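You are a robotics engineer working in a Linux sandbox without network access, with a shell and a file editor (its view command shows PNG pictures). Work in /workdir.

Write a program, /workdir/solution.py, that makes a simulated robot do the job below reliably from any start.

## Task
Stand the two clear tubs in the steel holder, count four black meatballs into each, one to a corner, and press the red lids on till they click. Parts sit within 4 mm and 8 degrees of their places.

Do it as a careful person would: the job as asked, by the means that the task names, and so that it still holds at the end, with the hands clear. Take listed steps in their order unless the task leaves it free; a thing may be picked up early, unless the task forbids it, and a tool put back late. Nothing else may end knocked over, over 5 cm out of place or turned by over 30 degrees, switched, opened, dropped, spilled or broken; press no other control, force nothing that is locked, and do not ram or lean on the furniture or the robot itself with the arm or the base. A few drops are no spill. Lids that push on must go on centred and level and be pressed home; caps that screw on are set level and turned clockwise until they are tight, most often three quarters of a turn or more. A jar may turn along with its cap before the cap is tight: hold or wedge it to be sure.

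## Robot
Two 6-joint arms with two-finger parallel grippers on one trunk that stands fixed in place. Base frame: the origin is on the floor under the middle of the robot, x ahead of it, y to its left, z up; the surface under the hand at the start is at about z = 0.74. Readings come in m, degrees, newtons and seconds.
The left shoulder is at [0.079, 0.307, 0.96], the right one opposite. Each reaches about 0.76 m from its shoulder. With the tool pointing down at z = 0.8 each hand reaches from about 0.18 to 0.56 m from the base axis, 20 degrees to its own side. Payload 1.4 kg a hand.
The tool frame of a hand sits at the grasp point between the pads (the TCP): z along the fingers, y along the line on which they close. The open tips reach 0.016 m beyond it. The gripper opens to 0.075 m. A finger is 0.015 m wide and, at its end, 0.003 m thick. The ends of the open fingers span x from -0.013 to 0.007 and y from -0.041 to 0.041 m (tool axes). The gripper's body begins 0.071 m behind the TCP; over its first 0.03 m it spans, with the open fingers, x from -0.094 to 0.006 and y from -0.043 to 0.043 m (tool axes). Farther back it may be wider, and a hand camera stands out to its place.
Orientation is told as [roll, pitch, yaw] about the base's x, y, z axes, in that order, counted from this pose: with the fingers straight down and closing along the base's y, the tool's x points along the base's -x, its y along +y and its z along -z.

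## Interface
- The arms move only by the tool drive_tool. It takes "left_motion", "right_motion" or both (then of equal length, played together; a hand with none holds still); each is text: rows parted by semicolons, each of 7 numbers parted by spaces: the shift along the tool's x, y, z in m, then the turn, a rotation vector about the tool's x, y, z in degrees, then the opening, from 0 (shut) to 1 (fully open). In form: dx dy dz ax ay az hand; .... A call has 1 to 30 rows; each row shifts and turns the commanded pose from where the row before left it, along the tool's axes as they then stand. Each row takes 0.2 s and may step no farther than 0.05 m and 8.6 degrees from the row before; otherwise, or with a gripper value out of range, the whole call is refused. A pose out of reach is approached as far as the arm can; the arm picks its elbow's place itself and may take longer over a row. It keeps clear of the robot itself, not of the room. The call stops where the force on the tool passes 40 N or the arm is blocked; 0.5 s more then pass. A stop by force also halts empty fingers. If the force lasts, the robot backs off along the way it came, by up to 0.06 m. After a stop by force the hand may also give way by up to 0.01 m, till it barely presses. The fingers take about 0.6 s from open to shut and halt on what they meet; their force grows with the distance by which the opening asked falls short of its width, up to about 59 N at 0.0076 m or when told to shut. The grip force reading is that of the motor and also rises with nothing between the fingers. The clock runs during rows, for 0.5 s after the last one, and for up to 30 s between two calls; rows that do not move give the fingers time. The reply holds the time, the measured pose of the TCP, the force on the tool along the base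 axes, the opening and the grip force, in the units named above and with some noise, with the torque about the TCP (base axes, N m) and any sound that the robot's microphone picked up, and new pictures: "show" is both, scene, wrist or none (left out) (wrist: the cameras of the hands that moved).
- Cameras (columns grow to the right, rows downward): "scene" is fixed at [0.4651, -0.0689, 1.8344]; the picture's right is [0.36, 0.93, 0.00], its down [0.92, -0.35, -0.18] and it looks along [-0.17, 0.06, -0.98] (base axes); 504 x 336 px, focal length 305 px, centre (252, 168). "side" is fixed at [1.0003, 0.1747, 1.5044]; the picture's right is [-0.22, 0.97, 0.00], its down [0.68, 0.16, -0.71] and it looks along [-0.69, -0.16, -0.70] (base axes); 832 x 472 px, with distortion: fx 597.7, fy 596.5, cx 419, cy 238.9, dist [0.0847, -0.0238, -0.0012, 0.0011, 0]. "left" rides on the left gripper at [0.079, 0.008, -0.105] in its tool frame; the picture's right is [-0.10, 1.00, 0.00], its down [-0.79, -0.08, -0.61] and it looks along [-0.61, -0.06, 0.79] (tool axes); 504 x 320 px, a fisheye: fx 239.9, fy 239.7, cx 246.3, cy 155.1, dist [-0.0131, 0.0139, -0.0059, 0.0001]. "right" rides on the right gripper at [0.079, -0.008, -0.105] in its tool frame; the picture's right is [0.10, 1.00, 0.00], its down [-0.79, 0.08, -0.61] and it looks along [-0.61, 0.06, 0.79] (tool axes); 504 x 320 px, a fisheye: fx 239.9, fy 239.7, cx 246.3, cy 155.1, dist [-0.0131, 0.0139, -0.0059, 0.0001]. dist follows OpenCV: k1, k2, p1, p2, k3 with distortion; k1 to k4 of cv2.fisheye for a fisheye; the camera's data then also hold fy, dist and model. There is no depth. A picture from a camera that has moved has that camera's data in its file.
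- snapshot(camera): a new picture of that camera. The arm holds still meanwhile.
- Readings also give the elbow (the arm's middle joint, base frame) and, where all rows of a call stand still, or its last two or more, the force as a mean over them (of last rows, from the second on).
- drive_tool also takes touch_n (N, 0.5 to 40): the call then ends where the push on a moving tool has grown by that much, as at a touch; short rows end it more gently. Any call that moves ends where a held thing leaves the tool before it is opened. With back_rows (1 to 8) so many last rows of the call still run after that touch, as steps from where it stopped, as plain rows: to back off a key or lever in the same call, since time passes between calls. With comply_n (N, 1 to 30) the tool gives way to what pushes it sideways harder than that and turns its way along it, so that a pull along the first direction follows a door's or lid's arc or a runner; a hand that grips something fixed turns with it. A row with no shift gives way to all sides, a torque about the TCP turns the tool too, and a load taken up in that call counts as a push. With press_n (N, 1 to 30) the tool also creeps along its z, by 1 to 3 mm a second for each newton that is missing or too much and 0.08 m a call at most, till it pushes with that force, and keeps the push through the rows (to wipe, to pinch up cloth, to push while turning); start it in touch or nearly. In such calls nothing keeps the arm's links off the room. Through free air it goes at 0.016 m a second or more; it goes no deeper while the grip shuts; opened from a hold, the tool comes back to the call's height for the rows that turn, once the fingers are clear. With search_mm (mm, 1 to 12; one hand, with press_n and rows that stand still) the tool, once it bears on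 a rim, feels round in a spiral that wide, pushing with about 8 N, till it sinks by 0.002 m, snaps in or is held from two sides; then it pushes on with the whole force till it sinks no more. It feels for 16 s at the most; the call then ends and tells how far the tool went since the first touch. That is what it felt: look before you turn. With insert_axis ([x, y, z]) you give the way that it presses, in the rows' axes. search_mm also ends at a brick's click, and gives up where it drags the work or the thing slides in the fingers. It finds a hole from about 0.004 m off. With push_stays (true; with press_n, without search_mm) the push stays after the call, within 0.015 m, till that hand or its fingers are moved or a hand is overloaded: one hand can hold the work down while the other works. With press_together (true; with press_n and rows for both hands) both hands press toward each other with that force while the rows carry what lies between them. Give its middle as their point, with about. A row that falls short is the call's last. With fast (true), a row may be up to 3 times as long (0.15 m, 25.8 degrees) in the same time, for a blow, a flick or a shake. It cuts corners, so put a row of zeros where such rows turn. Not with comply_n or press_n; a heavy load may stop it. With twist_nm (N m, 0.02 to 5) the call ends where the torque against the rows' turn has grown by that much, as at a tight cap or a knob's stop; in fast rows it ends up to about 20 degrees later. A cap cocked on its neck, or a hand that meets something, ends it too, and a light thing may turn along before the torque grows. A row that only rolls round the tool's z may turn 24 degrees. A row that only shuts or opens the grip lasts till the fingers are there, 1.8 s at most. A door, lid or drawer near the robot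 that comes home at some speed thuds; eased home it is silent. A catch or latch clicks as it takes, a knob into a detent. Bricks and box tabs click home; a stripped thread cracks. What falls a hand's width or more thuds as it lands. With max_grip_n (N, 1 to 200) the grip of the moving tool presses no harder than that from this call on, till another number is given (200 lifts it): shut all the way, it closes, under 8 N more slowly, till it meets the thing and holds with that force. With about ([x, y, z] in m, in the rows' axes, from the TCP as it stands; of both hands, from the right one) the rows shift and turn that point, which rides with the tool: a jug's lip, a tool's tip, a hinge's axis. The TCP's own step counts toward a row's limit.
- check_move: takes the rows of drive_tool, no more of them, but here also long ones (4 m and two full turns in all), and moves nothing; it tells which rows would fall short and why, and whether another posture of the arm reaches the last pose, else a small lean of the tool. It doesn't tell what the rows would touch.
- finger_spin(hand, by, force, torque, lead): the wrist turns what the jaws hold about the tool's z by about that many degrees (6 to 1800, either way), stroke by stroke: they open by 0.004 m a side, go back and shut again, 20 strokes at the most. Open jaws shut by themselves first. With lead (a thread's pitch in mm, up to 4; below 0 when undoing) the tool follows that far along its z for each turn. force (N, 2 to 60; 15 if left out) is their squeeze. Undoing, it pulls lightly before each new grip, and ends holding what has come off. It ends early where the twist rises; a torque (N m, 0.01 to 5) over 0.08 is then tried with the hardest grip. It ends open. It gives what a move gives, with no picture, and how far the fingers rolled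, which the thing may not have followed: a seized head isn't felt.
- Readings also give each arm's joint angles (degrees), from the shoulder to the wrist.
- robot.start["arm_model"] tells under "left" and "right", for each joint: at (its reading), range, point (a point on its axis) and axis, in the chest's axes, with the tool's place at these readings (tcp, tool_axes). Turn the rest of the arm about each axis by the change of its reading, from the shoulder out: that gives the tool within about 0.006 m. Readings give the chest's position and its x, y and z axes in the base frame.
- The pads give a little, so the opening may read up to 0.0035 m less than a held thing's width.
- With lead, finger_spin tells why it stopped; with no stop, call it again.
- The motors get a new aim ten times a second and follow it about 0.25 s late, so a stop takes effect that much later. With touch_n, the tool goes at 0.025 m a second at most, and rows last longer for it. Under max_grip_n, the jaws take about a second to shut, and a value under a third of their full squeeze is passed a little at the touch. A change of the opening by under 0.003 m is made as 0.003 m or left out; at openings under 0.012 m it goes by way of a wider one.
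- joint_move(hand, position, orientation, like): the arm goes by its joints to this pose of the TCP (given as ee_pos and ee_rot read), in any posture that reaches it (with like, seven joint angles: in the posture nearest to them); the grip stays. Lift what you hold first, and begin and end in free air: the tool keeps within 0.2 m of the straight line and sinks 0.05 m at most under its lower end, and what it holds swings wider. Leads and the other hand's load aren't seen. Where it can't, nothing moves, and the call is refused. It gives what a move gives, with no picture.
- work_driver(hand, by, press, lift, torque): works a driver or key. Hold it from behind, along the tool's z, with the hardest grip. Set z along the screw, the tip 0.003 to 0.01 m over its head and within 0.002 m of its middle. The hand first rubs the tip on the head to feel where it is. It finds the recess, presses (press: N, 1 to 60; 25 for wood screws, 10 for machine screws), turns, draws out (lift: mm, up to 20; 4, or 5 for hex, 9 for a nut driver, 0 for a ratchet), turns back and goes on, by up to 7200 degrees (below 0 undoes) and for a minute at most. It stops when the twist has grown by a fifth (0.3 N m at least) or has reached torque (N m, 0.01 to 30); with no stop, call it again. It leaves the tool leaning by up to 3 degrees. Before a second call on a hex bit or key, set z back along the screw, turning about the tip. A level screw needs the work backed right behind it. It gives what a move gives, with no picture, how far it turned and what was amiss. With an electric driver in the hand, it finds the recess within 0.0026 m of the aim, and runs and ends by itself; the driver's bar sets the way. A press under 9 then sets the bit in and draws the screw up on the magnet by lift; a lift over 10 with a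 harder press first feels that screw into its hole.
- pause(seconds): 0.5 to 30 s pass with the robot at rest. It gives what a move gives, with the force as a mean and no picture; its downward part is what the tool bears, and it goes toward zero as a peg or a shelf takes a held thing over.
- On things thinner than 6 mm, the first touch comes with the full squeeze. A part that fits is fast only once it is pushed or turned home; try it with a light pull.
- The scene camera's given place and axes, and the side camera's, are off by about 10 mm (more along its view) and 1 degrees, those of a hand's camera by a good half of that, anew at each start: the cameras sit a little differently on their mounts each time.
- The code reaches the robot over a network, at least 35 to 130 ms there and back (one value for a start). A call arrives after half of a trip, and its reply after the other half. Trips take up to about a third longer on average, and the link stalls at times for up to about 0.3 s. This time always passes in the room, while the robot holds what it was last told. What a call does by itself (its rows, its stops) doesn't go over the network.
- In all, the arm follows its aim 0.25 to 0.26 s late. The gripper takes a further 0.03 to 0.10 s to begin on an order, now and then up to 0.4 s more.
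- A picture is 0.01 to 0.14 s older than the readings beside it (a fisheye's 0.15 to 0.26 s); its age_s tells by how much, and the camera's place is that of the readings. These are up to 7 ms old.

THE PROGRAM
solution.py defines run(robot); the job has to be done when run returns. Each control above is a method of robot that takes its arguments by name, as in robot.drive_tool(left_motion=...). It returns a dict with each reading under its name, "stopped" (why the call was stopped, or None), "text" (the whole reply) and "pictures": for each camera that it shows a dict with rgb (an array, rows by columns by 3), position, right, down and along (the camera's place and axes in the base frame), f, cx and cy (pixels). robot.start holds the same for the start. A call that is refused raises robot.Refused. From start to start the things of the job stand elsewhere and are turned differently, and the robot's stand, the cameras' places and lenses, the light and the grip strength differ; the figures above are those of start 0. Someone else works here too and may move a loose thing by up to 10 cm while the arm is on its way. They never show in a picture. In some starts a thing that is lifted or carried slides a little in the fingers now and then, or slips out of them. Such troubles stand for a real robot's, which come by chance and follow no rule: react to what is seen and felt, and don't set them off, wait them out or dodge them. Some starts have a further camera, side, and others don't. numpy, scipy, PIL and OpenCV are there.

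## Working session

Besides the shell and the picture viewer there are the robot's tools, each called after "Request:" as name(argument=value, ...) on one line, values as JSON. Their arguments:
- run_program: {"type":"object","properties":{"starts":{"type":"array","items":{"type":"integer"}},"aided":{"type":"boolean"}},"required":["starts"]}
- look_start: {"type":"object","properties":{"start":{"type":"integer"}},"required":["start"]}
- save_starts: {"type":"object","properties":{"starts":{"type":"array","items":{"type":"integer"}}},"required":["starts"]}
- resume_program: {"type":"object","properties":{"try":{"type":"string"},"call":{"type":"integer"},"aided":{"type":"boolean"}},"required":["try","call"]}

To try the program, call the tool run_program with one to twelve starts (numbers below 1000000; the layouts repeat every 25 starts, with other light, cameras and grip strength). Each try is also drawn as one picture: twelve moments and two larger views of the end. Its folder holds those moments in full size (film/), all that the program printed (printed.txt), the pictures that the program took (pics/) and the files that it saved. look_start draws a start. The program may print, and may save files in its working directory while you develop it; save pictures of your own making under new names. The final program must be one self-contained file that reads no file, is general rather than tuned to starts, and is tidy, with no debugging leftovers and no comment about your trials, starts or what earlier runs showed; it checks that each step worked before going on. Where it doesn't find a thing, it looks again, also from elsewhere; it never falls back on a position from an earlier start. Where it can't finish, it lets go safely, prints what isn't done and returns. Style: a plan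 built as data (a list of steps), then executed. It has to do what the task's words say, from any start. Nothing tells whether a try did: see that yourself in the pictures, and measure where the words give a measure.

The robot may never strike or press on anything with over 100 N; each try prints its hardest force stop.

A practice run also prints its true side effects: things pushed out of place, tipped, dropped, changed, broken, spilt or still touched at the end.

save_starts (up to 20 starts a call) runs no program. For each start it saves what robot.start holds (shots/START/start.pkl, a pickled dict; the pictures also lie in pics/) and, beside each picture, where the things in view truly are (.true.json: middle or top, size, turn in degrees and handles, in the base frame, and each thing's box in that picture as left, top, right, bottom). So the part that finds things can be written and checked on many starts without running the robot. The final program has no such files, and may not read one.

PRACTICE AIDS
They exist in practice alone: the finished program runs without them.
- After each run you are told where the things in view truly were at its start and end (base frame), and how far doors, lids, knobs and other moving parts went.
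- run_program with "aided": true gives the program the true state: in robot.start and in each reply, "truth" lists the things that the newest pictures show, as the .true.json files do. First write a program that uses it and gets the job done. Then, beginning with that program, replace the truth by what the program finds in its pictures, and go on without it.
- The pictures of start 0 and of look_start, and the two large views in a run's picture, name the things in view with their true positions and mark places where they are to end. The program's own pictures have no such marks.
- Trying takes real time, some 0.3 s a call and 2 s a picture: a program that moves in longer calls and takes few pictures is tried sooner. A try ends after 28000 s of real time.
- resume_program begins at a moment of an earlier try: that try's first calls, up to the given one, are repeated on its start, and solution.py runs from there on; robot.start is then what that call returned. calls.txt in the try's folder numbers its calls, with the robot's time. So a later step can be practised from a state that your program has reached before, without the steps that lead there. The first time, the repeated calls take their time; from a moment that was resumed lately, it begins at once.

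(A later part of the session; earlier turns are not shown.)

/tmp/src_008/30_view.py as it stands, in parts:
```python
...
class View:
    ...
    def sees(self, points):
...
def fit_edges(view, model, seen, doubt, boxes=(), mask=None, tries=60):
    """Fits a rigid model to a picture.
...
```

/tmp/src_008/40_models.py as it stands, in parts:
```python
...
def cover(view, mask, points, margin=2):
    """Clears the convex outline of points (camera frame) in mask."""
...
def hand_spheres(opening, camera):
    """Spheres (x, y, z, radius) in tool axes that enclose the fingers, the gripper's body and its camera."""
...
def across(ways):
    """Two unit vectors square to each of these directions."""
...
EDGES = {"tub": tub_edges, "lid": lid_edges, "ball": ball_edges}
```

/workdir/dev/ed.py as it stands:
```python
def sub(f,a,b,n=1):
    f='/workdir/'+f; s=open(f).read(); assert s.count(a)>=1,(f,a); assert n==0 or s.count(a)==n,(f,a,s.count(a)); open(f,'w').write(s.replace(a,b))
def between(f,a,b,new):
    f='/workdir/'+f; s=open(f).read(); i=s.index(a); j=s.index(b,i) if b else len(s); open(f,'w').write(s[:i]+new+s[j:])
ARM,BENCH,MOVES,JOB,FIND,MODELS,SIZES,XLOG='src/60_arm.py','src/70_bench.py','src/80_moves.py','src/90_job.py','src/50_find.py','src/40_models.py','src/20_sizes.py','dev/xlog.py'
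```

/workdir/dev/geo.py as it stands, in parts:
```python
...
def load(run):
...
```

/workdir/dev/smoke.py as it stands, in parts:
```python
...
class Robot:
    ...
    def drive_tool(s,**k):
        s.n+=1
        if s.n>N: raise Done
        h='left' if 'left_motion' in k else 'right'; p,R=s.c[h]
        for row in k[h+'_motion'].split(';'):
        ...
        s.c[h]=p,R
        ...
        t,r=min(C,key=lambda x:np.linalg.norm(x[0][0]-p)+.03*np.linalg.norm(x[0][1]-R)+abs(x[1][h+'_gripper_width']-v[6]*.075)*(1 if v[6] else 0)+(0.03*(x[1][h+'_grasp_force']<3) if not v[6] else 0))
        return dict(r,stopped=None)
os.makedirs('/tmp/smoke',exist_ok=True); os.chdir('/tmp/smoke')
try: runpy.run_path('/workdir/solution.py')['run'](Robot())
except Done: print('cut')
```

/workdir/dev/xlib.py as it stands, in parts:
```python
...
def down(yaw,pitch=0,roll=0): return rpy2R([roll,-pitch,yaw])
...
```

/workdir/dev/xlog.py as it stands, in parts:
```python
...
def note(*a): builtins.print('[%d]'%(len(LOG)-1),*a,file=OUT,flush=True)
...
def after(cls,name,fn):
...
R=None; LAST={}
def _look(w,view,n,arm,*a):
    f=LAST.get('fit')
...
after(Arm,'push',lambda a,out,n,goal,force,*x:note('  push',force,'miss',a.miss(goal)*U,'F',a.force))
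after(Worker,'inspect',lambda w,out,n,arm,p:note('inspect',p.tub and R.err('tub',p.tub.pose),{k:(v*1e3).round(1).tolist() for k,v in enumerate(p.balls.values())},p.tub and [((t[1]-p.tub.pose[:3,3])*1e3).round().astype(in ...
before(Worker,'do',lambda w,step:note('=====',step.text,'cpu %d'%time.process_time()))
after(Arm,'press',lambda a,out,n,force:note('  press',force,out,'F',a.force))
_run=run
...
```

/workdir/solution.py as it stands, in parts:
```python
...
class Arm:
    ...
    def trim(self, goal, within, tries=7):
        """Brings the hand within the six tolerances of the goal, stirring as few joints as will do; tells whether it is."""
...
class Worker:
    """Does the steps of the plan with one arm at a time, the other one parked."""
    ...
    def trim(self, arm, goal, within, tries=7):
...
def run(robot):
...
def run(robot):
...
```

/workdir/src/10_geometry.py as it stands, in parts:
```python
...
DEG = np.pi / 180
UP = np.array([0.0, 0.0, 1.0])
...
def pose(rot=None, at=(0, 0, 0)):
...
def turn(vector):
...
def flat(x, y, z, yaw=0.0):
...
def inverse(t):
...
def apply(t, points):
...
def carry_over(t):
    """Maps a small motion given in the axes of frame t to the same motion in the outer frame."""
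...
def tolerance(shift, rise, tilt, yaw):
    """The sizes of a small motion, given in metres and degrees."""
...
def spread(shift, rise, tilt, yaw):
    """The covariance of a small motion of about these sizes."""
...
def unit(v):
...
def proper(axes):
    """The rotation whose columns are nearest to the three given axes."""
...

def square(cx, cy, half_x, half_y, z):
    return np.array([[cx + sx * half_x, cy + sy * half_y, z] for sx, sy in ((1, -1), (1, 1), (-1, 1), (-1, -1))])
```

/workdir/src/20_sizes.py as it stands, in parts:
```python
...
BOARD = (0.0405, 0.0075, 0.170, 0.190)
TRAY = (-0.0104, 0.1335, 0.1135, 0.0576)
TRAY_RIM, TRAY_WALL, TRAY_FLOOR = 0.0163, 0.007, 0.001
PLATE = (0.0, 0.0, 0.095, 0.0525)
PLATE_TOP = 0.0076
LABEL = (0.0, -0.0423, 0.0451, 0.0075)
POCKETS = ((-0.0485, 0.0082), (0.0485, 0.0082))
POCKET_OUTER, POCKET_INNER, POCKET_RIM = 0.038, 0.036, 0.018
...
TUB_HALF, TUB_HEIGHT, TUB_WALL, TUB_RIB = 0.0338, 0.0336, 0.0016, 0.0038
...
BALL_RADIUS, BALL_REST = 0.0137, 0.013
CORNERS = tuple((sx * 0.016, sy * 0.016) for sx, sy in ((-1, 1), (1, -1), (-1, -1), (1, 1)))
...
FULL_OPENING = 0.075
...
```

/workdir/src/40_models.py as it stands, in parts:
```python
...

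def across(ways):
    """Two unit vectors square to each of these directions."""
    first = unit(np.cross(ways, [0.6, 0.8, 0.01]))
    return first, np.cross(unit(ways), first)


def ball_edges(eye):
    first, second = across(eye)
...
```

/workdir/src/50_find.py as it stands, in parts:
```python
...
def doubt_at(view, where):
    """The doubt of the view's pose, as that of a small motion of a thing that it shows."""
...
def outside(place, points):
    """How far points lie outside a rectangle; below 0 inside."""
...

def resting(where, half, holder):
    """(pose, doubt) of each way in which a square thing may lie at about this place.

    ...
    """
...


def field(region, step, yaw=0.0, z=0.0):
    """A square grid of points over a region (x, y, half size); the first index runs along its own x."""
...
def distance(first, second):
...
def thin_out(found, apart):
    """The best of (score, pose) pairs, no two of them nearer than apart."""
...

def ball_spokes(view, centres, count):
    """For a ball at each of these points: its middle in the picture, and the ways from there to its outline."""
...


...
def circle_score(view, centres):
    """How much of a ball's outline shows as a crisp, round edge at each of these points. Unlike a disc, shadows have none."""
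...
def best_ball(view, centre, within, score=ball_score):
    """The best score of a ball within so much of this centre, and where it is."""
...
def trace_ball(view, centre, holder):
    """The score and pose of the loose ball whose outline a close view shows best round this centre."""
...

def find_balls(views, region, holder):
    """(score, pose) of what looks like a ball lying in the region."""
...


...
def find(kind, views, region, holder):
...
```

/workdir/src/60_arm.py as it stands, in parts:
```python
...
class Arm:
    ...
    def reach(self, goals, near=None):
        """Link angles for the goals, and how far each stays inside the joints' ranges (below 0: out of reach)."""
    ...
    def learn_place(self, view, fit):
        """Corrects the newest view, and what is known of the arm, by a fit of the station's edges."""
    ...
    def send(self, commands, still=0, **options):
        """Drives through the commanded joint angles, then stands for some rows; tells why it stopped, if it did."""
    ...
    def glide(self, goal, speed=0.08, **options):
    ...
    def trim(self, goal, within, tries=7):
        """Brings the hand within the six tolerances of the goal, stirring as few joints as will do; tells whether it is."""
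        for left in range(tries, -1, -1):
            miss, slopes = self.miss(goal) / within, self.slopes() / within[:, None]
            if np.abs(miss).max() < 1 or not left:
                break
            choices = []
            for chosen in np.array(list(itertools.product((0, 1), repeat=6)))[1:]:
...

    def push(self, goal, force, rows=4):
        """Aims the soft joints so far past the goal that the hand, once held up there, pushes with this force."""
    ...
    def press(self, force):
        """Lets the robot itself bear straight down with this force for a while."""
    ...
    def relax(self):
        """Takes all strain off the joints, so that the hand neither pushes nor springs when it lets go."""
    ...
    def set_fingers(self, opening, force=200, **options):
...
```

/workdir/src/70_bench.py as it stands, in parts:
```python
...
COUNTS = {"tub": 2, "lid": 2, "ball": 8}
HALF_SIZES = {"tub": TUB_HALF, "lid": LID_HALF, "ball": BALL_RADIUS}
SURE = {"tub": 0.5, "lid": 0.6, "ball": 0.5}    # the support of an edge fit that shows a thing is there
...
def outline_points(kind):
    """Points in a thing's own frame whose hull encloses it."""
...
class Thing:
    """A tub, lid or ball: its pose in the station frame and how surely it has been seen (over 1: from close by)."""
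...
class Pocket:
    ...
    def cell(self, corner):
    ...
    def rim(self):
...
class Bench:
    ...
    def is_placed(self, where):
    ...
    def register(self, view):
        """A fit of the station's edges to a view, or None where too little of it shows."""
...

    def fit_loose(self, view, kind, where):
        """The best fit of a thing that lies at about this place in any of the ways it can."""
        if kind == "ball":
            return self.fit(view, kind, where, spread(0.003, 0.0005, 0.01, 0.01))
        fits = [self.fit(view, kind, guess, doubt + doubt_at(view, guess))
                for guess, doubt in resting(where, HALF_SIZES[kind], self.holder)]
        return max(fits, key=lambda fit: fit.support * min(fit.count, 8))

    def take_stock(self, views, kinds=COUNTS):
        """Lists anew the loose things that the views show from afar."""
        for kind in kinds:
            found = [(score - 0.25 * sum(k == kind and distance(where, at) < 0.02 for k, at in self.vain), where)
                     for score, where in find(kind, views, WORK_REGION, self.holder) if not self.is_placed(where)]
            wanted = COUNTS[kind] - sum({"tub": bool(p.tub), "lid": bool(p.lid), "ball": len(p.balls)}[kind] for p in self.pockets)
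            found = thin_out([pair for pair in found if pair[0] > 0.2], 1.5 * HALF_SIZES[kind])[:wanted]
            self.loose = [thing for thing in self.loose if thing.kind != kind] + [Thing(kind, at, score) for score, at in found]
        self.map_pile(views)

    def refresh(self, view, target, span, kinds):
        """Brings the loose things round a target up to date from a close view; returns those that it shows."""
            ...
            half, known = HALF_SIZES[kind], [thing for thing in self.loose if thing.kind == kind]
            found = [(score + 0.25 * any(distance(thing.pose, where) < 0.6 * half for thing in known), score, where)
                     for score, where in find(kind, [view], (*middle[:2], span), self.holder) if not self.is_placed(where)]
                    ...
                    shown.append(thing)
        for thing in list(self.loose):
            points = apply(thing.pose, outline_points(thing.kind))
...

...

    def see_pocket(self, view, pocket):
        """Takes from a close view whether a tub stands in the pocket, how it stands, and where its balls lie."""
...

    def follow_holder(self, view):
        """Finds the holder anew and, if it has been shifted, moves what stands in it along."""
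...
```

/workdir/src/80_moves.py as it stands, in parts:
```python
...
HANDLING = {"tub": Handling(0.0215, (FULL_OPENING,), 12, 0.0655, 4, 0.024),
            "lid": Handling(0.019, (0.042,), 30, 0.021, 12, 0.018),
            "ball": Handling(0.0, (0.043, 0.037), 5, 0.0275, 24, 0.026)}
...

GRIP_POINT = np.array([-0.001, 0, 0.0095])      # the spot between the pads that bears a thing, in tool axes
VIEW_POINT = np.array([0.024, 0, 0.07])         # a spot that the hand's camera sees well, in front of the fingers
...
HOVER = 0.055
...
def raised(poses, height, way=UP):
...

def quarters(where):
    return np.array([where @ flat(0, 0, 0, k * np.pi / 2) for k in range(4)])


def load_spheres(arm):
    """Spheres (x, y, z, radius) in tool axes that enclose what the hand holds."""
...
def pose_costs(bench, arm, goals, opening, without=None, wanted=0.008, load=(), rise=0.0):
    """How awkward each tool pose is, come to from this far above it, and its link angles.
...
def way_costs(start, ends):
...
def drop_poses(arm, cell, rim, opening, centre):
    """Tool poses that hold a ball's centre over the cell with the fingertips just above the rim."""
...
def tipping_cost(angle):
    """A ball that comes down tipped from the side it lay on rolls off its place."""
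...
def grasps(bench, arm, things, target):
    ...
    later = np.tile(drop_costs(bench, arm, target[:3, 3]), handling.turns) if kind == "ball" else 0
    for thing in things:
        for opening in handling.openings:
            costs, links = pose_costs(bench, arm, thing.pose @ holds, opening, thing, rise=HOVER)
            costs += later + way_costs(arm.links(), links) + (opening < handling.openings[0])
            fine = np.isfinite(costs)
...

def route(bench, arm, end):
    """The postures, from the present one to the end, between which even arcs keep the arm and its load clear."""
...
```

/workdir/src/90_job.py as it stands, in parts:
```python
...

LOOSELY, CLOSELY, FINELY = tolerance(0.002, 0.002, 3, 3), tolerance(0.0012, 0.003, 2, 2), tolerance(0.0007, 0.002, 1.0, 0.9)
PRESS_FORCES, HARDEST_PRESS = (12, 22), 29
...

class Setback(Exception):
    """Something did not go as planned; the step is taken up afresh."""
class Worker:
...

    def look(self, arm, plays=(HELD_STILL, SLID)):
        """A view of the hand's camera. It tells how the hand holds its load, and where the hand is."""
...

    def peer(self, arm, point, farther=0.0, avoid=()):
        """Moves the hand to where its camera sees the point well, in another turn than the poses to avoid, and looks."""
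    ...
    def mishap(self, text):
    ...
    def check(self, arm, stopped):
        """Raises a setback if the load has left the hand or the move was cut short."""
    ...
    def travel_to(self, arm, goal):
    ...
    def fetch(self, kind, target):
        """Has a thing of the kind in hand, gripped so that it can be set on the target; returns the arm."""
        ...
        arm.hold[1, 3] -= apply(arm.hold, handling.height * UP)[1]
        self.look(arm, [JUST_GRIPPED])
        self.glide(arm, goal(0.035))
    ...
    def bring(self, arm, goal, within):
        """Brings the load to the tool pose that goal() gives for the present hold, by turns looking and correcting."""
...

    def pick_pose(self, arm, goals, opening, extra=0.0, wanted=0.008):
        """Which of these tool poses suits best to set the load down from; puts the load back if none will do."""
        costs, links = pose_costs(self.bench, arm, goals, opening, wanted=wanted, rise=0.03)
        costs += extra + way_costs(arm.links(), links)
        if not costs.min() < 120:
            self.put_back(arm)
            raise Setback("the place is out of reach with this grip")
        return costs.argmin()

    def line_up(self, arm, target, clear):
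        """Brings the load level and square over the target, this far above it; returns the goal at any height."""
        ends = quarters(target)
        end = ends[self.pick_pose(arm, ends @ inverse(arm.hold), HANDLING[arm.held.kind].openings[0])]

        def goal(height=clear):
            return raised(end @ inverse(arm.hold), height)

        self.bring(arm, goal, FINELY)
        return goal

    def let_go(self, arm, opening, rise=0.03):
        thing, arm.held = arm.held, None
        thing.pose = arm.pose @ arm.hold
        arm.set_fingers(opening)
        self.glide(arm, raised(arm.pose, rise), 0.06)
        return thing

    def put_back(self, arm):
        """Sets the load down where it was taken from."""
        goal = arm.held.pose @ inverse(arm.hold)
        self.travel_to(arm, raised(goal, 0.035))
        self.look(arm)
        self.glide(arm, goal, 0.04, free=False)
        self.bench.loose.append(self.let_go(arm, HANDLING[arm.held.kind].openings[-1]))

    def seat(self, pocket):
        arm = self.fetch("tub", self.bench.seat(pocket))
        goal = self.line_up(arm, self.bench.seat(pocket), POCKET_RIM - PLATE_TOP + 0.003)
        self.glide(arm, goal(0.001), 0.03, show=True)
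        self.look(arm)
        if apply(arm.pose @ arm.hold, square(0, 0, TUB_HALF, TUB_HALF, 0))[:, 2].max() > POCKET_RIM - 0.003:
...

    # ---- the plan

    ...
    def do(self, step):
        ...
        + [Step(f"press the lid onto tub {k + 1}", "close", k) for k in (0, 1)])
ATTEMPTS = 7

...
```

```bash
cd /workdir/dev; cat > /tmp/e1.py <<'EOF'
from ed import *
sub(SIZES,"POCKETS = ((-0.0485, 0.0082), (0.0485, 0.0082))","POCKETS = ((-0.048, 0.0085), (0.048, 0.0085))")
between(MODELS,"def across(ways)",None,'''EDGES = {"tub": tub_edges, "lid": lid_edges}


''')
sub(FIND,'''def ball_spokes(view, centres, count):''','''def across(ways):
    """Two unit vectors square to each of these directions."""
    first = unit(np.cross(ways, [0.6, 0.8, 0.01]))
    return first, np.cross(unit(ways), first)


def ball_spokes(view, centres, count):''')
sub(FIND,'''def find_balls(views''','''def slid_ball(view, centre, sideways):
    """Where a ball between the fingers has got to: it stays at this centre unless it shows clearly better nearby."""
    aside, up = np.meshgrid(np.linspace(-0.004, 0.004, 13), np.linspace(-0.012, 0.004, 17))
    spots = np.r_[[centre], centre + np.outer(aside, sideways) + np.outer(up, UP)]
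    unlikely = np.r_[0, 0.15 + 0.03 * ((aside / 0.002) ** 2 + (up / 0.005) ** 2).ravel()]
    return spots[(circle_score(view, spots) - unlikely).argmax()]


def find_balls(views''')
sub(FIND,'''def resting(where, half, holder):''','''def askew(seat):
    """(pose, doubt) of each way in which a tub may hang in a pocket with one side on the rim."""
    rise = POCKET_RIM - PLATE_TOP
    tip, doubt = turn([0, -rise / (2 * TUB_HALF), 0]), np.diag((tolerance(0.001, 0.0005, 0.7, 1.2) * [2, 1, 1, 1, 1, 1]) ** 2)
    return [(side @ pose(tip, (shift, 0, rise / 2)), doubt) for side in quarters(seat) for shift in (0.004, 0.009)]


def resting(where, half, holder):''')
sub(MOVES,'''def quarters(where):
    return np.array([where @ flat(0, 0, 0, k * np.pi / 2) for k in range(4)])


''','')
sub('src/10_geometry.py','''def square(cx''','''def quarters(where):
    return np.array([where @ flat(0, 0, 0, k * np.pi / 2) for k in range(4)])


def square(cx''')
between(BENCH,"    def fit_loose(","    def take_stock(",'''    def fit_loose(self, view, kind, where):
        """The support and pose of the best fit of a tub or lid that lies at about this place in any of the ways it can."""
        ways = resting(where, HALF_SIZES[kind], self.holder)
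        ways += [way for pocket in self.pockets for way in askew(self.seat(pocket))
                 if kind == "tub" and distance(way[0], where) < 0.008]
        fits = [self.fit(view, kind, guess, doubt + doubt_at(view, guess)) for guess, doubt in ways]
        fit = max(fits, key=lambda fit: fit.support * min(fit.count, 8))
        return fit.support * (fit.count >= 4), fit.pose

    def candidates(self, view, kind, region):
        """(score, pose) of what may be a loose thing of the kind in a close view, the likeliest first."""
        found, known = find(kind, [view], region, self.holder), [thing.pose for thing in self.loose if thing.kind == kind]
        if kind == "ball":
            found += [(2.0, at) for at in known if np.linalg.norm(at[:2, 3] - region[:2]) < region[2] and view.sees(at[:3, 3])]
            found = thin_out([trace_ball(view, at[:3, 3], self.holder) for _, at in thin_out(found, 0.012)[:24]], 1.6 * BALL_RADIUS)
        found.sort(key=lambda pair: -pair[0] - 0.25 * any(distance(at, pair[1]) < 0.6 * HALF_SIZES[kind] for at in known))
        return [pair for pair in found if not self.is_placed(pair[1])][:2 * COUNTS[kind]]

''')
between(BENCH,'''            found = [(score + 0.25 * any(''','''        for thing in list(self.loose):''','''            for score, where in self.candidates(view, kind, (*middle[:2], span)):
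                ray = unit(where[:3, 3] - view.eye)
                gaps = [np.linalg.norm(np.cross(thing.pose[:3, 3] - view.eye, ray)) for thing in known]
                thing = known[np.argmin(gaps)] if min(gaps, default=1) < 1.2 * half else Thing(kind, where, 0)
                if thing in shown:
                    continue
                support, where = (score, where) if kind == "ball" else self.fit_loose(view, kind, where)
                if support > SURE[kind] and score + support > (1.0 if thing in known else 1.25):
                    if thing is target or -ray[2] > 0.62:
                        thing.pose, thing.score = where, 1 + support
                        if thing not in known:
                            known.append(thing)
                            self.loose.append(thing)
                    shown.append(thing)
''')
between(BENCH,"    def see_pocket(","    def follow_holder(",'''    def see_tub(self, views, pocket):
        """Takes from close views whether a tub stands in the pocket. One that hangs askew in it counts as loose."""
        seat = self.seat(pocket)
        ways = [(seat, spread(0.001, 0.0005, 0.5, 1.0)), *askew(seat)]
        supports = np.array([np.mean([self.fit(view, "tub", *way).support for view in views]) for way in ways])
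        best = (supports - 0.04 * (np.arange(len(ways)) > 0)).argmax()
        if supports[best] > SURE["tub"] - 0.07:
            self.loose = [thing for thing in self.loose if distance(thing.pose, seat) > 0.03]
            if best:
                self.loose.append(Thing("tub", ways[best][0], 1.5))
            else:
                pocket.tub = Thing("tub", seat, 2.0)

    def see_balls(self, view, pocket):
        """Takes from a close view which corners of a seated tub hold a ball, and how far off its place each lies."""
        for corner in CORNERS:
            score, where = best_ball(view, pocket.cell(corner), 0.007, near_ball)
            if score > SURE["ball"]:
                pocket.balls[corner] = apply(inverse(pocket.tub.pose), where[:3, 3])[:2] - corner

''')
# ---- arm
sub(ARM,'''        for left in range(tries, -1, -1):
            miss, slopes = self.miss(goal) / within, self.slopes() / within[:, None]
            if np.abs(miss).max() < 1 or not left:
                break
''','''        nearest, reachable = np.inf, self.reach(goal, self.links())[1][0] > -1 * DEG
        for left in range(tries * reachable, -1, -1):
            miss, slopes = self.miss(goal) / within, self.slopes() / within[:, None]
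            nearest = min(nearest, np.abs(miss).max())
            if nearest < 1 or np.abs(miss).max() > 2 * nearest + 2 or not left:
                break
''')
# ---- moves
sub(MOVES,'''    for thing in things:
        for opening in handling.openings:
            costs, links = pose_costs(bench, arm, thing.pose @ holds, opening, thing, rise=HOVER)
''','''    shut = [sphere for sphere in hand_spheres(handling.width, arm.mount[:3, 3]) if sphere[2] > 0.01]
    for thing in things:
        for opening in handling.openings:
            costs, links = pose_costs(bench, arm, thing.pose @ holds, opening, thing, load=shut, rise=HOVER)
''')
sub(MOVES,'''def route(bench''','''def hooked(target, end, way, stage):
    """The pose of a load that is to end at end on the target, at a stage of being hooked on by the corner that lies this way."""
    shift, tilt, height = stage
    return target @ pose(turn(tilt * DEG * unit(np.cross(UP, way))), shift * way + height * UP) @ inverse(target) @ end


def free_spots(bench, thing):
    """Level poses on the board, or for a ball in the tray, in which the thing could be laid down."""
    half = HALF_SIZES[thing.kind]
    spots = field((*BOARD[:2], 0.2), 0.02 if thing.kind == "ball" else 0.035).reshape(-1, 3)
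    if thing.kind == "ball":
        spots = spots[outside(TRAY, spots) < -TRAY_WALL - 1.5 * half] + (TRAY_FLOOR + BALL_REST) * UP
    else:
        apart = np.minimum(outside(TRAY, spots), outside(PLATE, apply(inverse(bench.holder), spots)))
        spots = spots[(apart > half) & (outside(BOARD, spots) < -0.6 * half)]
    return np.array([flat(*spot, yaw) for spot in spots for yaw in np.arange(12) * np.pi / 6])


def route(bench''')
sub(MOVES,'''GRIP_POINT =''','''# A tub or lid is set on its place as by feel: it comes down beside it with one corner low, is drawn in till that
# corner catches, and is then levelled. Each stage: the shift toward the low corner, the tilt in degrees, the height.
HOOKING = {"tub": ((-0.0035, 5, 0.019), (-0.0035, 5, 0.0115), (0.0025, 5, 0.0115), (0.003, 0, 0.006), (0.0005, 0, -0.0015)),
           "lid": ((0.004, 6, 0.010), (0.004, 6, 0.0012), (-0.004, 6, 0.0012), (-0.0045, 0, -0.005))}

GRIP_POINT =''')
# ---- job
between(JOB,"LOOSELY, CLOSELY","class Setback",'''LOOSELY, CLOSELY = tolerance(0.002, 0.002, 3, 3), tolerance(0.0012, 0.003, 2, 2)
FOR_HOOKING, FOR_DROPPING = tolerance(0.0012, 0.0018, 1.4, 0.9), tolerance(0.0009, 0.002, 3, 4)
PRESS_FORCES, HARDEST_PRESS = (12, 22), 29

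# How far a held thing may be from where it is thought to be: level across the fingers, along their closing line
# and upward, then turned about these three axes.
JUST_GRIPPED = np.array([0.002, 0.0005, 0.0005, 0.5 * DEG, 0.5 * DEG, 2 * DEG])
HELD_STILL = np.array([0.0005, 0.0003, 0.0005, 0.3 * DEG, 0.4 * DEG, 0.4 * DEG])
SLID = np.array([0.002, 0.0005, 0.004, 1 * DEG, 5 * DEG, 4 * DEG])
PLAYS = {"tub": (HELD_STILL / 2,), "lid": (HELD_STILL, SLID)}


''')
between(JOB,"    def look(self","    def peer(self",'''    def look(self, arm, just_gripped=False, again=True):
        """A view of the hand's camera. It tells where the hand is and how it holds its load."""
        view = arm.view()
        whole = view.free.copy()
        if arm.held and arm.held.kind != "tub":
            cover(view, view.free, apply(inverse(arm.mount) @ arm.hold, outline_points(arm.held.kind)), 5)
        fit = self.bench.register(view)
        if fit:
            arm.learn_place(view, fit)
        elif again:
            arm.send([], 1, show="wrist")
            return self.look(arm, just_gripped, False)
        view.placed, view.free = bool(fit), whole
        if arm.held and arm.held.kind == "ball":
            self.see_held_ball(arm, view, just_gripped)
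        elif arm.held:
            self.see_load(arm, view, [JUST_GRIPPED] if just_gripped else PLAYS[arm.held.kind])
        return view

    def see_held_ball(self, arm, view, just_gripped):
        """Finds the ball between the fingers. When just gripped it still lies on the ground, which tells its depth."""
        centre = (arm.pose @ arm.hold)[:3, 3]
        if just_gripped:
            score, where = best_ball(view, np.r_[centre[:2], arm.held.pose[2, 3]], 0.004, circle_score)
            centre = where[:3, 3] if score > 0.3 else centre
        else:
            centre = slid_ball(view, centre, unit(np.cross(arm.pose[:3, 1], UP)))
        arm.hold[:3, 3] = apply(inverse(arm.pose), centre)

    def see_load(self, arm, view, plays):
        """Fits the held tub or lid to the view, allowing it more play only if that fits clearly better."""
        kind, seen, up = arm.held.kind, inverse(arm.mount) @ arm.hold, arm.pose[2, :3]
        level = pose(proper([np.cross([0, 1, 0], up), [0, 1, 0], up]), apply(arm.hold, HANDLING[kind].height * UP))
        to_thing, needed = carry_over(inverse(arm.hold) @ level), SURE[kind] - 0.05
        for play in plays:
            fit = fit_edges(view, EDGES[kind], seen, to_thing @ np.diag(play ** 2) @ to_thing.T, tries=30)
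            if fit.count >= 3 and fit.support > needed:
                arm.hold, needed = arm.mount @ fit.pose, fit.support + 0.08

''')
sub(JOB,"self.look(arm, [JUST_GRIPPED])","self.look(arm, just_gripped=True)")
between(JOB,"    def pick_pose(self","    # ---- the plan",'''    def pick_pose(self, arm, goals, opening, extra=0.0, wanted=0.008):
        """Which of these tool poses suits best to set the load down from; puts the load back if none will do."""
        costs, links = pose_costs(self.bench, arm, goals, opening, wanted=wanted, rise=0.025)
        costs += extra + way_costs(arm.links(), links)
        if not costs.min() < 120:
            self.put_back(arm)
            raise Setback("the place is out of reach with this grip")
        return costs.argmin()

    def hook(self, arm, target):
        """Sets the tub or lid in hand on the target, corner first; returns the tool pose for any stage of that."""
        stages, opening = HOOKING[arm.held.kind], HANDLING[arm.held.kind].openings[0]
        options = list(itertools.product(quarters(target), square(0, 0, 1, 1, 0)))
        first, last = (np.array([hooked(target, *option, stage) for option in options]) @ inverse(arm.hold)
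                       for stage in (stages[0], stages[-1]))
        option = options[self.pick_pose(arm, first, opening, pose_costs(self.bench, arm, last, opening)[0])]

        def goal(stage=stages[0]):
            return hooked(target, *option, stage) @ inverse(arm.hold)

        self.bring(arm, goal, FOR_HOOKING)
        arm.clicked = False
        for stage in stages[1:]:
            self.glide(arm, goal(stage), 0.02, free=False, show=stage is stages[-1])
        return goal

    def rise(self, arm, height):
        self.glide(arm, raised(arm.pose, height), 0.06)

    def let_go(self, arm, opening, height=0.03):
        thing, arm.held = arm.held, None
        thing.pose = arm.pose @ arm.hold
        arm.set_fingers(opening)
        self.rise(arm, height)
        return thing

    def put_back(self, arm):
        """Sets the load down on a free spot, as near as may be to where it was taken from."""
        spots, opening = free_spots(self.bench, arm.held), HANDLING[arm.held.kind].openings[-1]
        goals = spots @ inverse(arm.hold)
        costs, links = pose_costs(self.bench, arm, raised(goals, 0.005), opening, load=load_spheres(arm), rise=0.035)
        costs += way_costs(arm.links(), links) + 15 * np.linalg.norm(spots[:, :2, 3] - arm.held.pose[:2, 3], axis=1)
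        if not np.isfinite(costs.min()):
            raise Setback(f"there is no place to put the {arm.held.kind} down")
        spot = spots[costs.argmin()]
        self.travel_to(arm, raised(spot @ inverse(arm.hold), 0.03))
        self.look(arm)
        self.glide(arm, spot @ inverse(arm.hold), 0.04, free=False)
        arm.relax()
        self.bench.loose.append(self.let_go(arm, opening))

    def inspect(self, arm, pocket, corner=None):
        """Looks into a pocket: whether a tub stands there and which corners hold a ball. What is amiss gets more looks."""
        views, poses = [], []
        for _ in range(3):
            view = self.peer(arm, apply(self.bench.seat(pocket), [0, 0, 0.015]), 0, poses)
            poses.append(arm.pose)
            views += [view] * view.placed
            if view.placed and not pocket.tub and len(views) > 1:
                self.bench.see_tub(views, pocket)
            if view.placed and pocket.tub:
                self.bench.see_balls(view, pocket)
                if corner is None or corner in pocket.balls:
                    return

    def seat(self, pocket):
        seat = self.bench.seat(pocket)
        arm = self.fetch("tub", seat)
        self.hook(arm, seat)
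        self.look(arm)
        if (arm.pose @ arm.hold)[2, 3] > seat[2, 3] + 0.003:
            self.rise(arm, 0.02)
            self.put_back(arm)
            raise Setback("the tub caught on the holder")
        arm.relax()
        self.let_go(arm, FULL_OPENING)
        self.inspect(arm, pocket)
        if not pocket.tub:
            raise self.mishap("the tub does not stand in the holder")

    def fill(self, pocket, corner):
        arm = self.fetch("ball", pose(None, pocket.cell(corner)))
        opening = arm.opening + 0.008

        def goals():
            return drop_poses(arm, pocket.cell(0.97 * np.array(corner)), pocket.rim()[2, 3], opening, arm.hold[:3, 3])

        tipped = np.arccos(np.clip((goals() @ arm.hold)[:, 2, 2], -1, 1))
        best = self.pick_pose(arm, goals(), opening, tipping_cost(tipped), 0.004)
        self.bring(arm, lambda: goals()[best], FOR_DROPPING)
        self.let_go(arm, opening, 0.015)
        self.inspect(arm, pocket, corner)
        if corner not in pocket.balls:
            raise self.mishap("the ball does not lie in its corner")

    def close(self, pocket):
        arm = self.fetch("lid", pocket.rim())
        goal, stopped = self.hook(arm, pocket.rim()), None
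        for force in PRESS_FORCES:
            if not arm.clicked and not stopped:
                stopped = arm.push(goal((-0.002, 0, -0.005)), -force * UP)
        if not arm.clicked:
            arm.press(HARDEST_PRESS)
        arm.relax()
        self.check(arm, None)
        if not arm.clicked:
            self.rise(arm, 0.025)
            raise Setback("the lid did not click")
        pocket.lid = arm.held
        self.let_go(arm, HANDLING["lid"].openings[0])

''')
sub(JOB,"ATTEMPTS = 7","ATTEMPTS = 10")
sub(XLOG,"def _look(w,view,n,arm,*a):","def _look(w,view,n,arm,*a,**k):")
sub(XLOG,"after(Worker,'inspect',lambda w,out,n,arm,p:","after(Worker,'inspect',lambda w,out,n,arm,p,*a:")
sub(XLOG,"after(Arm,'press'","""after(Worker,'hook',lambda w,out,n,arm,t:note('hooked',(inverse(t)@arm.pose@arm.hold)[:3,3]*1e3))
after(Bench,'see_tub',lambda b,out,n,views,p:note('see_tub',bool(p.tub),[round(b.fit(v,'tub',b.seat(p),spread(.001,.0005,.5,1)).support,2) for v in views]))
after(Arm,'press'""")
EOF
python /tmp/e1.py 2>&1 || (cd /workdir/dev; PYTHONPATH=. python /tmp/e1.py); cd /workdir; dev/mk dev/xlog.py; OMP_NUM_THREADS=1 python dev/smoke.py '008*' 70 2>&1 | tail; tail -30 /tmp/smoke/notes.txt | cut -c1-200
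```

```text
Traceback (most recent call last):
  File "/tmp/e1.py", line 1, in <module>
    from ed import *
ModuleNotFoundError: No module named 'ed'
stand tub 1 in the holder: the fingers missed the tub
stand tub 1 in the holder: the fingers missed the tub
stand tub 1 in the holder: the fingers missed the tub
stand tub 1 in the holder: the fingers missed the tub
stand tub 1 in the holder: the fingers missed the tub
stand tub 1 in the holder: the fingers missed the tub
stand tub 1 in the holder: the fingers missed the tub
stand tub 1 in the holder: the fingers missed the tub
stand tub 1 in the holder: the fingers missed the tub
cut
[66]   fingers 75.0 -> 75.0 0.1N
[67]   glide [-3.1 -1.3  2.4 -0.  -1.2  0. ] F [-0.4 -0.3  1.4]
[67] PRINT stand tub 1 in the holder: the fingers missed the tub
[67] grasp right tub [51, -123, 1] cost 2.7 open 75 lean 0 yaw -89
[68]   travel 1 [54, -122, 85] [ 0.1  1.8 -3.4  2.8 -0.1  0. ]
[68] look r 0.84/118 local [-0.3  0.3  0.1 -0.2 -0.  -0. ] 
[68]   shown ['tub 1.65 err [ 0.8 -1.1 -0. ] yaw -0.2 tilt 0.7/0', 'ball[-17, -153]']
[68] grasp right tub [51, -123, 0] cost 2.7 open 75 lean 0 yaw -90
[69]   glide [-2.2 -0.3  1.  -0.2  0.4  0.1] F [2.7 0.2 0.2]
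[69] look r 0.81/109 local [ 0.4 -0.  -0.5 -0.1 -0.1 -0.1] 
[69]   shown ['tub 1.64 err [ 1.2 -1.3  0.4] yaw 0.1 tilt 0.8/0']
[69]   trim 0 True [-1.1 -0.3  2.   0.1  0.4  0.4]
[70]   glide [ 1.  -0.8 -0.2 -0.2  0.2  0. ] F [-0.1 -0.   0.7]
[70]   trim 0 True [ 1.  -0.8 -0.2 -0.2  0.2  0. ]
[71]   fingers 0.0 -> 75.0 0.1N
[72]   fingers 75.0 -> 75.0 0.1N
[73]   glide [-3.1 -1.3  2.4 -0.  -1.2  0. ] F [-0.4 -0.3  1.4]
[73] PRINT stand tub 1 in the holder: the fingers missed the tub
[73] ===== stand tub 2 in the holder cpu 45
[73] grasp right tub [51, -123, 1] cost 1.8 open 75 lean 0 yaw -89
[74]   travel 1 [54, -122, 85] [ 0.1  1.8 -3.4  2.8 -0.2  0. ]
[74] look r 0.84/118 local [-0.3  0.2  0.1 -0.2 -0.  -0. ] 
[74]   shown ['tub 1.65 err [ 0.8 -1.1 -0. ] yaw -0.2 tilt 0.7/0', 'ball[-17, -153]']
[74] grasp right tub [51, -123, 0] cost 1.8 open 75 lean 0 yaw -90
[75]   glide [-2.1 -0.2  1.  -0.2  0.4  0.1] F [2.7 0.2 0.2]
[75] look r 0.81/109 local [ 0.4 -0.  -0.5 -0.1 -0.1 -0.1] 
[75]   shown ['tub 1.64 err [ 1.2 -1.3  0.4] yaw 0.1 tilt 0.8/0']
[75]   trim 0 True [-1.1 -0.3  2.   0.1  0.4  0.4]
[76]   glide [ 1.1 -0.8 -0.2 -0.2  0.2  0. ] F [-0.1 -0.   0.7]
[76]   trim 0 True [ 1.1 -0.8 -0.2 -0.2  0.2  0. ]
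```

```bash
cd /workdir; python - <<'EOF'
import sys; sys.path.insert(0,'dev')
from ed import *
sub('dev/smoke.py',"        return dict(r,stopped=None)","""        if 'max_grip_n' in k: s.w[h]={12:.0655,5:.0275,30:.021}.get(k['max_grip_n'],v[6]*.075)
        return dict(r,stopped=None,heard='click' if 'press_n' in k else None,**{h+'_gripper_width':s.w[h]})""")
EOF
OMP_NUM_THREADS=1 timeout 550 python dev/smoke.py '008*' 200 2>&1 | tail -20; grep -c . /tmp/smoke/notes.txt; grep -E "=====|hooked|see_tub|inspect" /tmp/smoke/notes.txt | cut -c1-200
```

```text
stand tub 1 in the holder: the hand does not settle on its place
stand tub 1 in the holder: the hand does not settle on its place
stand tub 1 in the holder: the hand does not settle on its place
stand tub 1 in the holder: the hand does not settle on its place
stand tub 1 in the holder: the hand does not settle on its place
stand tub 1 in the holder: the hand does not settle on its place
cut
106
[0] ===== find the things cpu 0
[8] ===== stand tub 1 in the holder cpu 13
```

```bash
cd /workdir; python - <<'EOF'
import sys; sys.path.insert(0,'dev')
from ed import *
sub('dev/smoke.py',"try: runpy.run_path('/workdir/solution.py')['run'](Robot())","""sys.path.insert(0,'/workdir'); import solution as G
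def bring(w,arm,goal,within): w.travel_to(arm,goal()); w.look(arm); arm.trim(goal(),within,1)
G.Worker.bring=bring; G.ATTEMPTS=1; _st=G.Worker.state
def state(w,step):
    if step.action in('fill','close'):
        p=w.bench.pockets[step.pocket]; p.tub=p.tub or G.Thing('tub',w.bench.seat(p),2.); return (False,True) if step.pocket==0 and step.corner in(None,G.CORNERS[0]) else (True,True)
    return _st(w,step)
G.Worker.state=state
try: G.run(Robot())""")
EOF
OMP_NUM_THREADS=1 timeout 550 python dev/smoke.py '008*' 200 2>&1 | tail -20; grep -c . /tmp/smoke/notes.txt; grep -E "=====|hooked|see_tub|inspect" /tmp/smoke/notes.txt | cut -c1-200
```

```text
stand tub 1 in the holder: the tub caught on the holder
stand tub 2 in the holder: the tub caught on the holder
not done: put ball 1 into tub 1
not done: press the lid onto tub 1
153
[0] ===== find the things cpu 0
[8] ===== stand tub 1 in the holder cpu 11
[24] hooked [1.1 5.6 8.6]
[30] ===== stand tub 2 in the holder cpu 23
[41] hooked [-12.6 -13.2  22.5]
[47] ===== put ball 1 into tub 1 cpu 28
[69] inspect err [-1.4  0.4 -0.6] yaw 0.0 tilt 0.0/0 {0: [5.2, 2.5]} [[-11, 17, 15]]
[69] ===== put ball 2 into tub 1 cpu 38
[69] ===== put ball 3 into tub 1 cpu 38
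[69] ===== put ball 4 into tub 1 cpu 38
[69] ===== put ball 1 into tub 2 cpu 38
[69] ===== put ball 2 into tub 2 cpu 38
[69] ===== put ball 3 into tub 2 cpu 38
[69] ===== put ball 4 into tub 2 cpu 38
[69] ===== press the lid onto tub 1 cpu 38
[93] hooked [-0.5 -1.9  5.3]
[100] ===== press the lid onto tub 2 cpu 46
```

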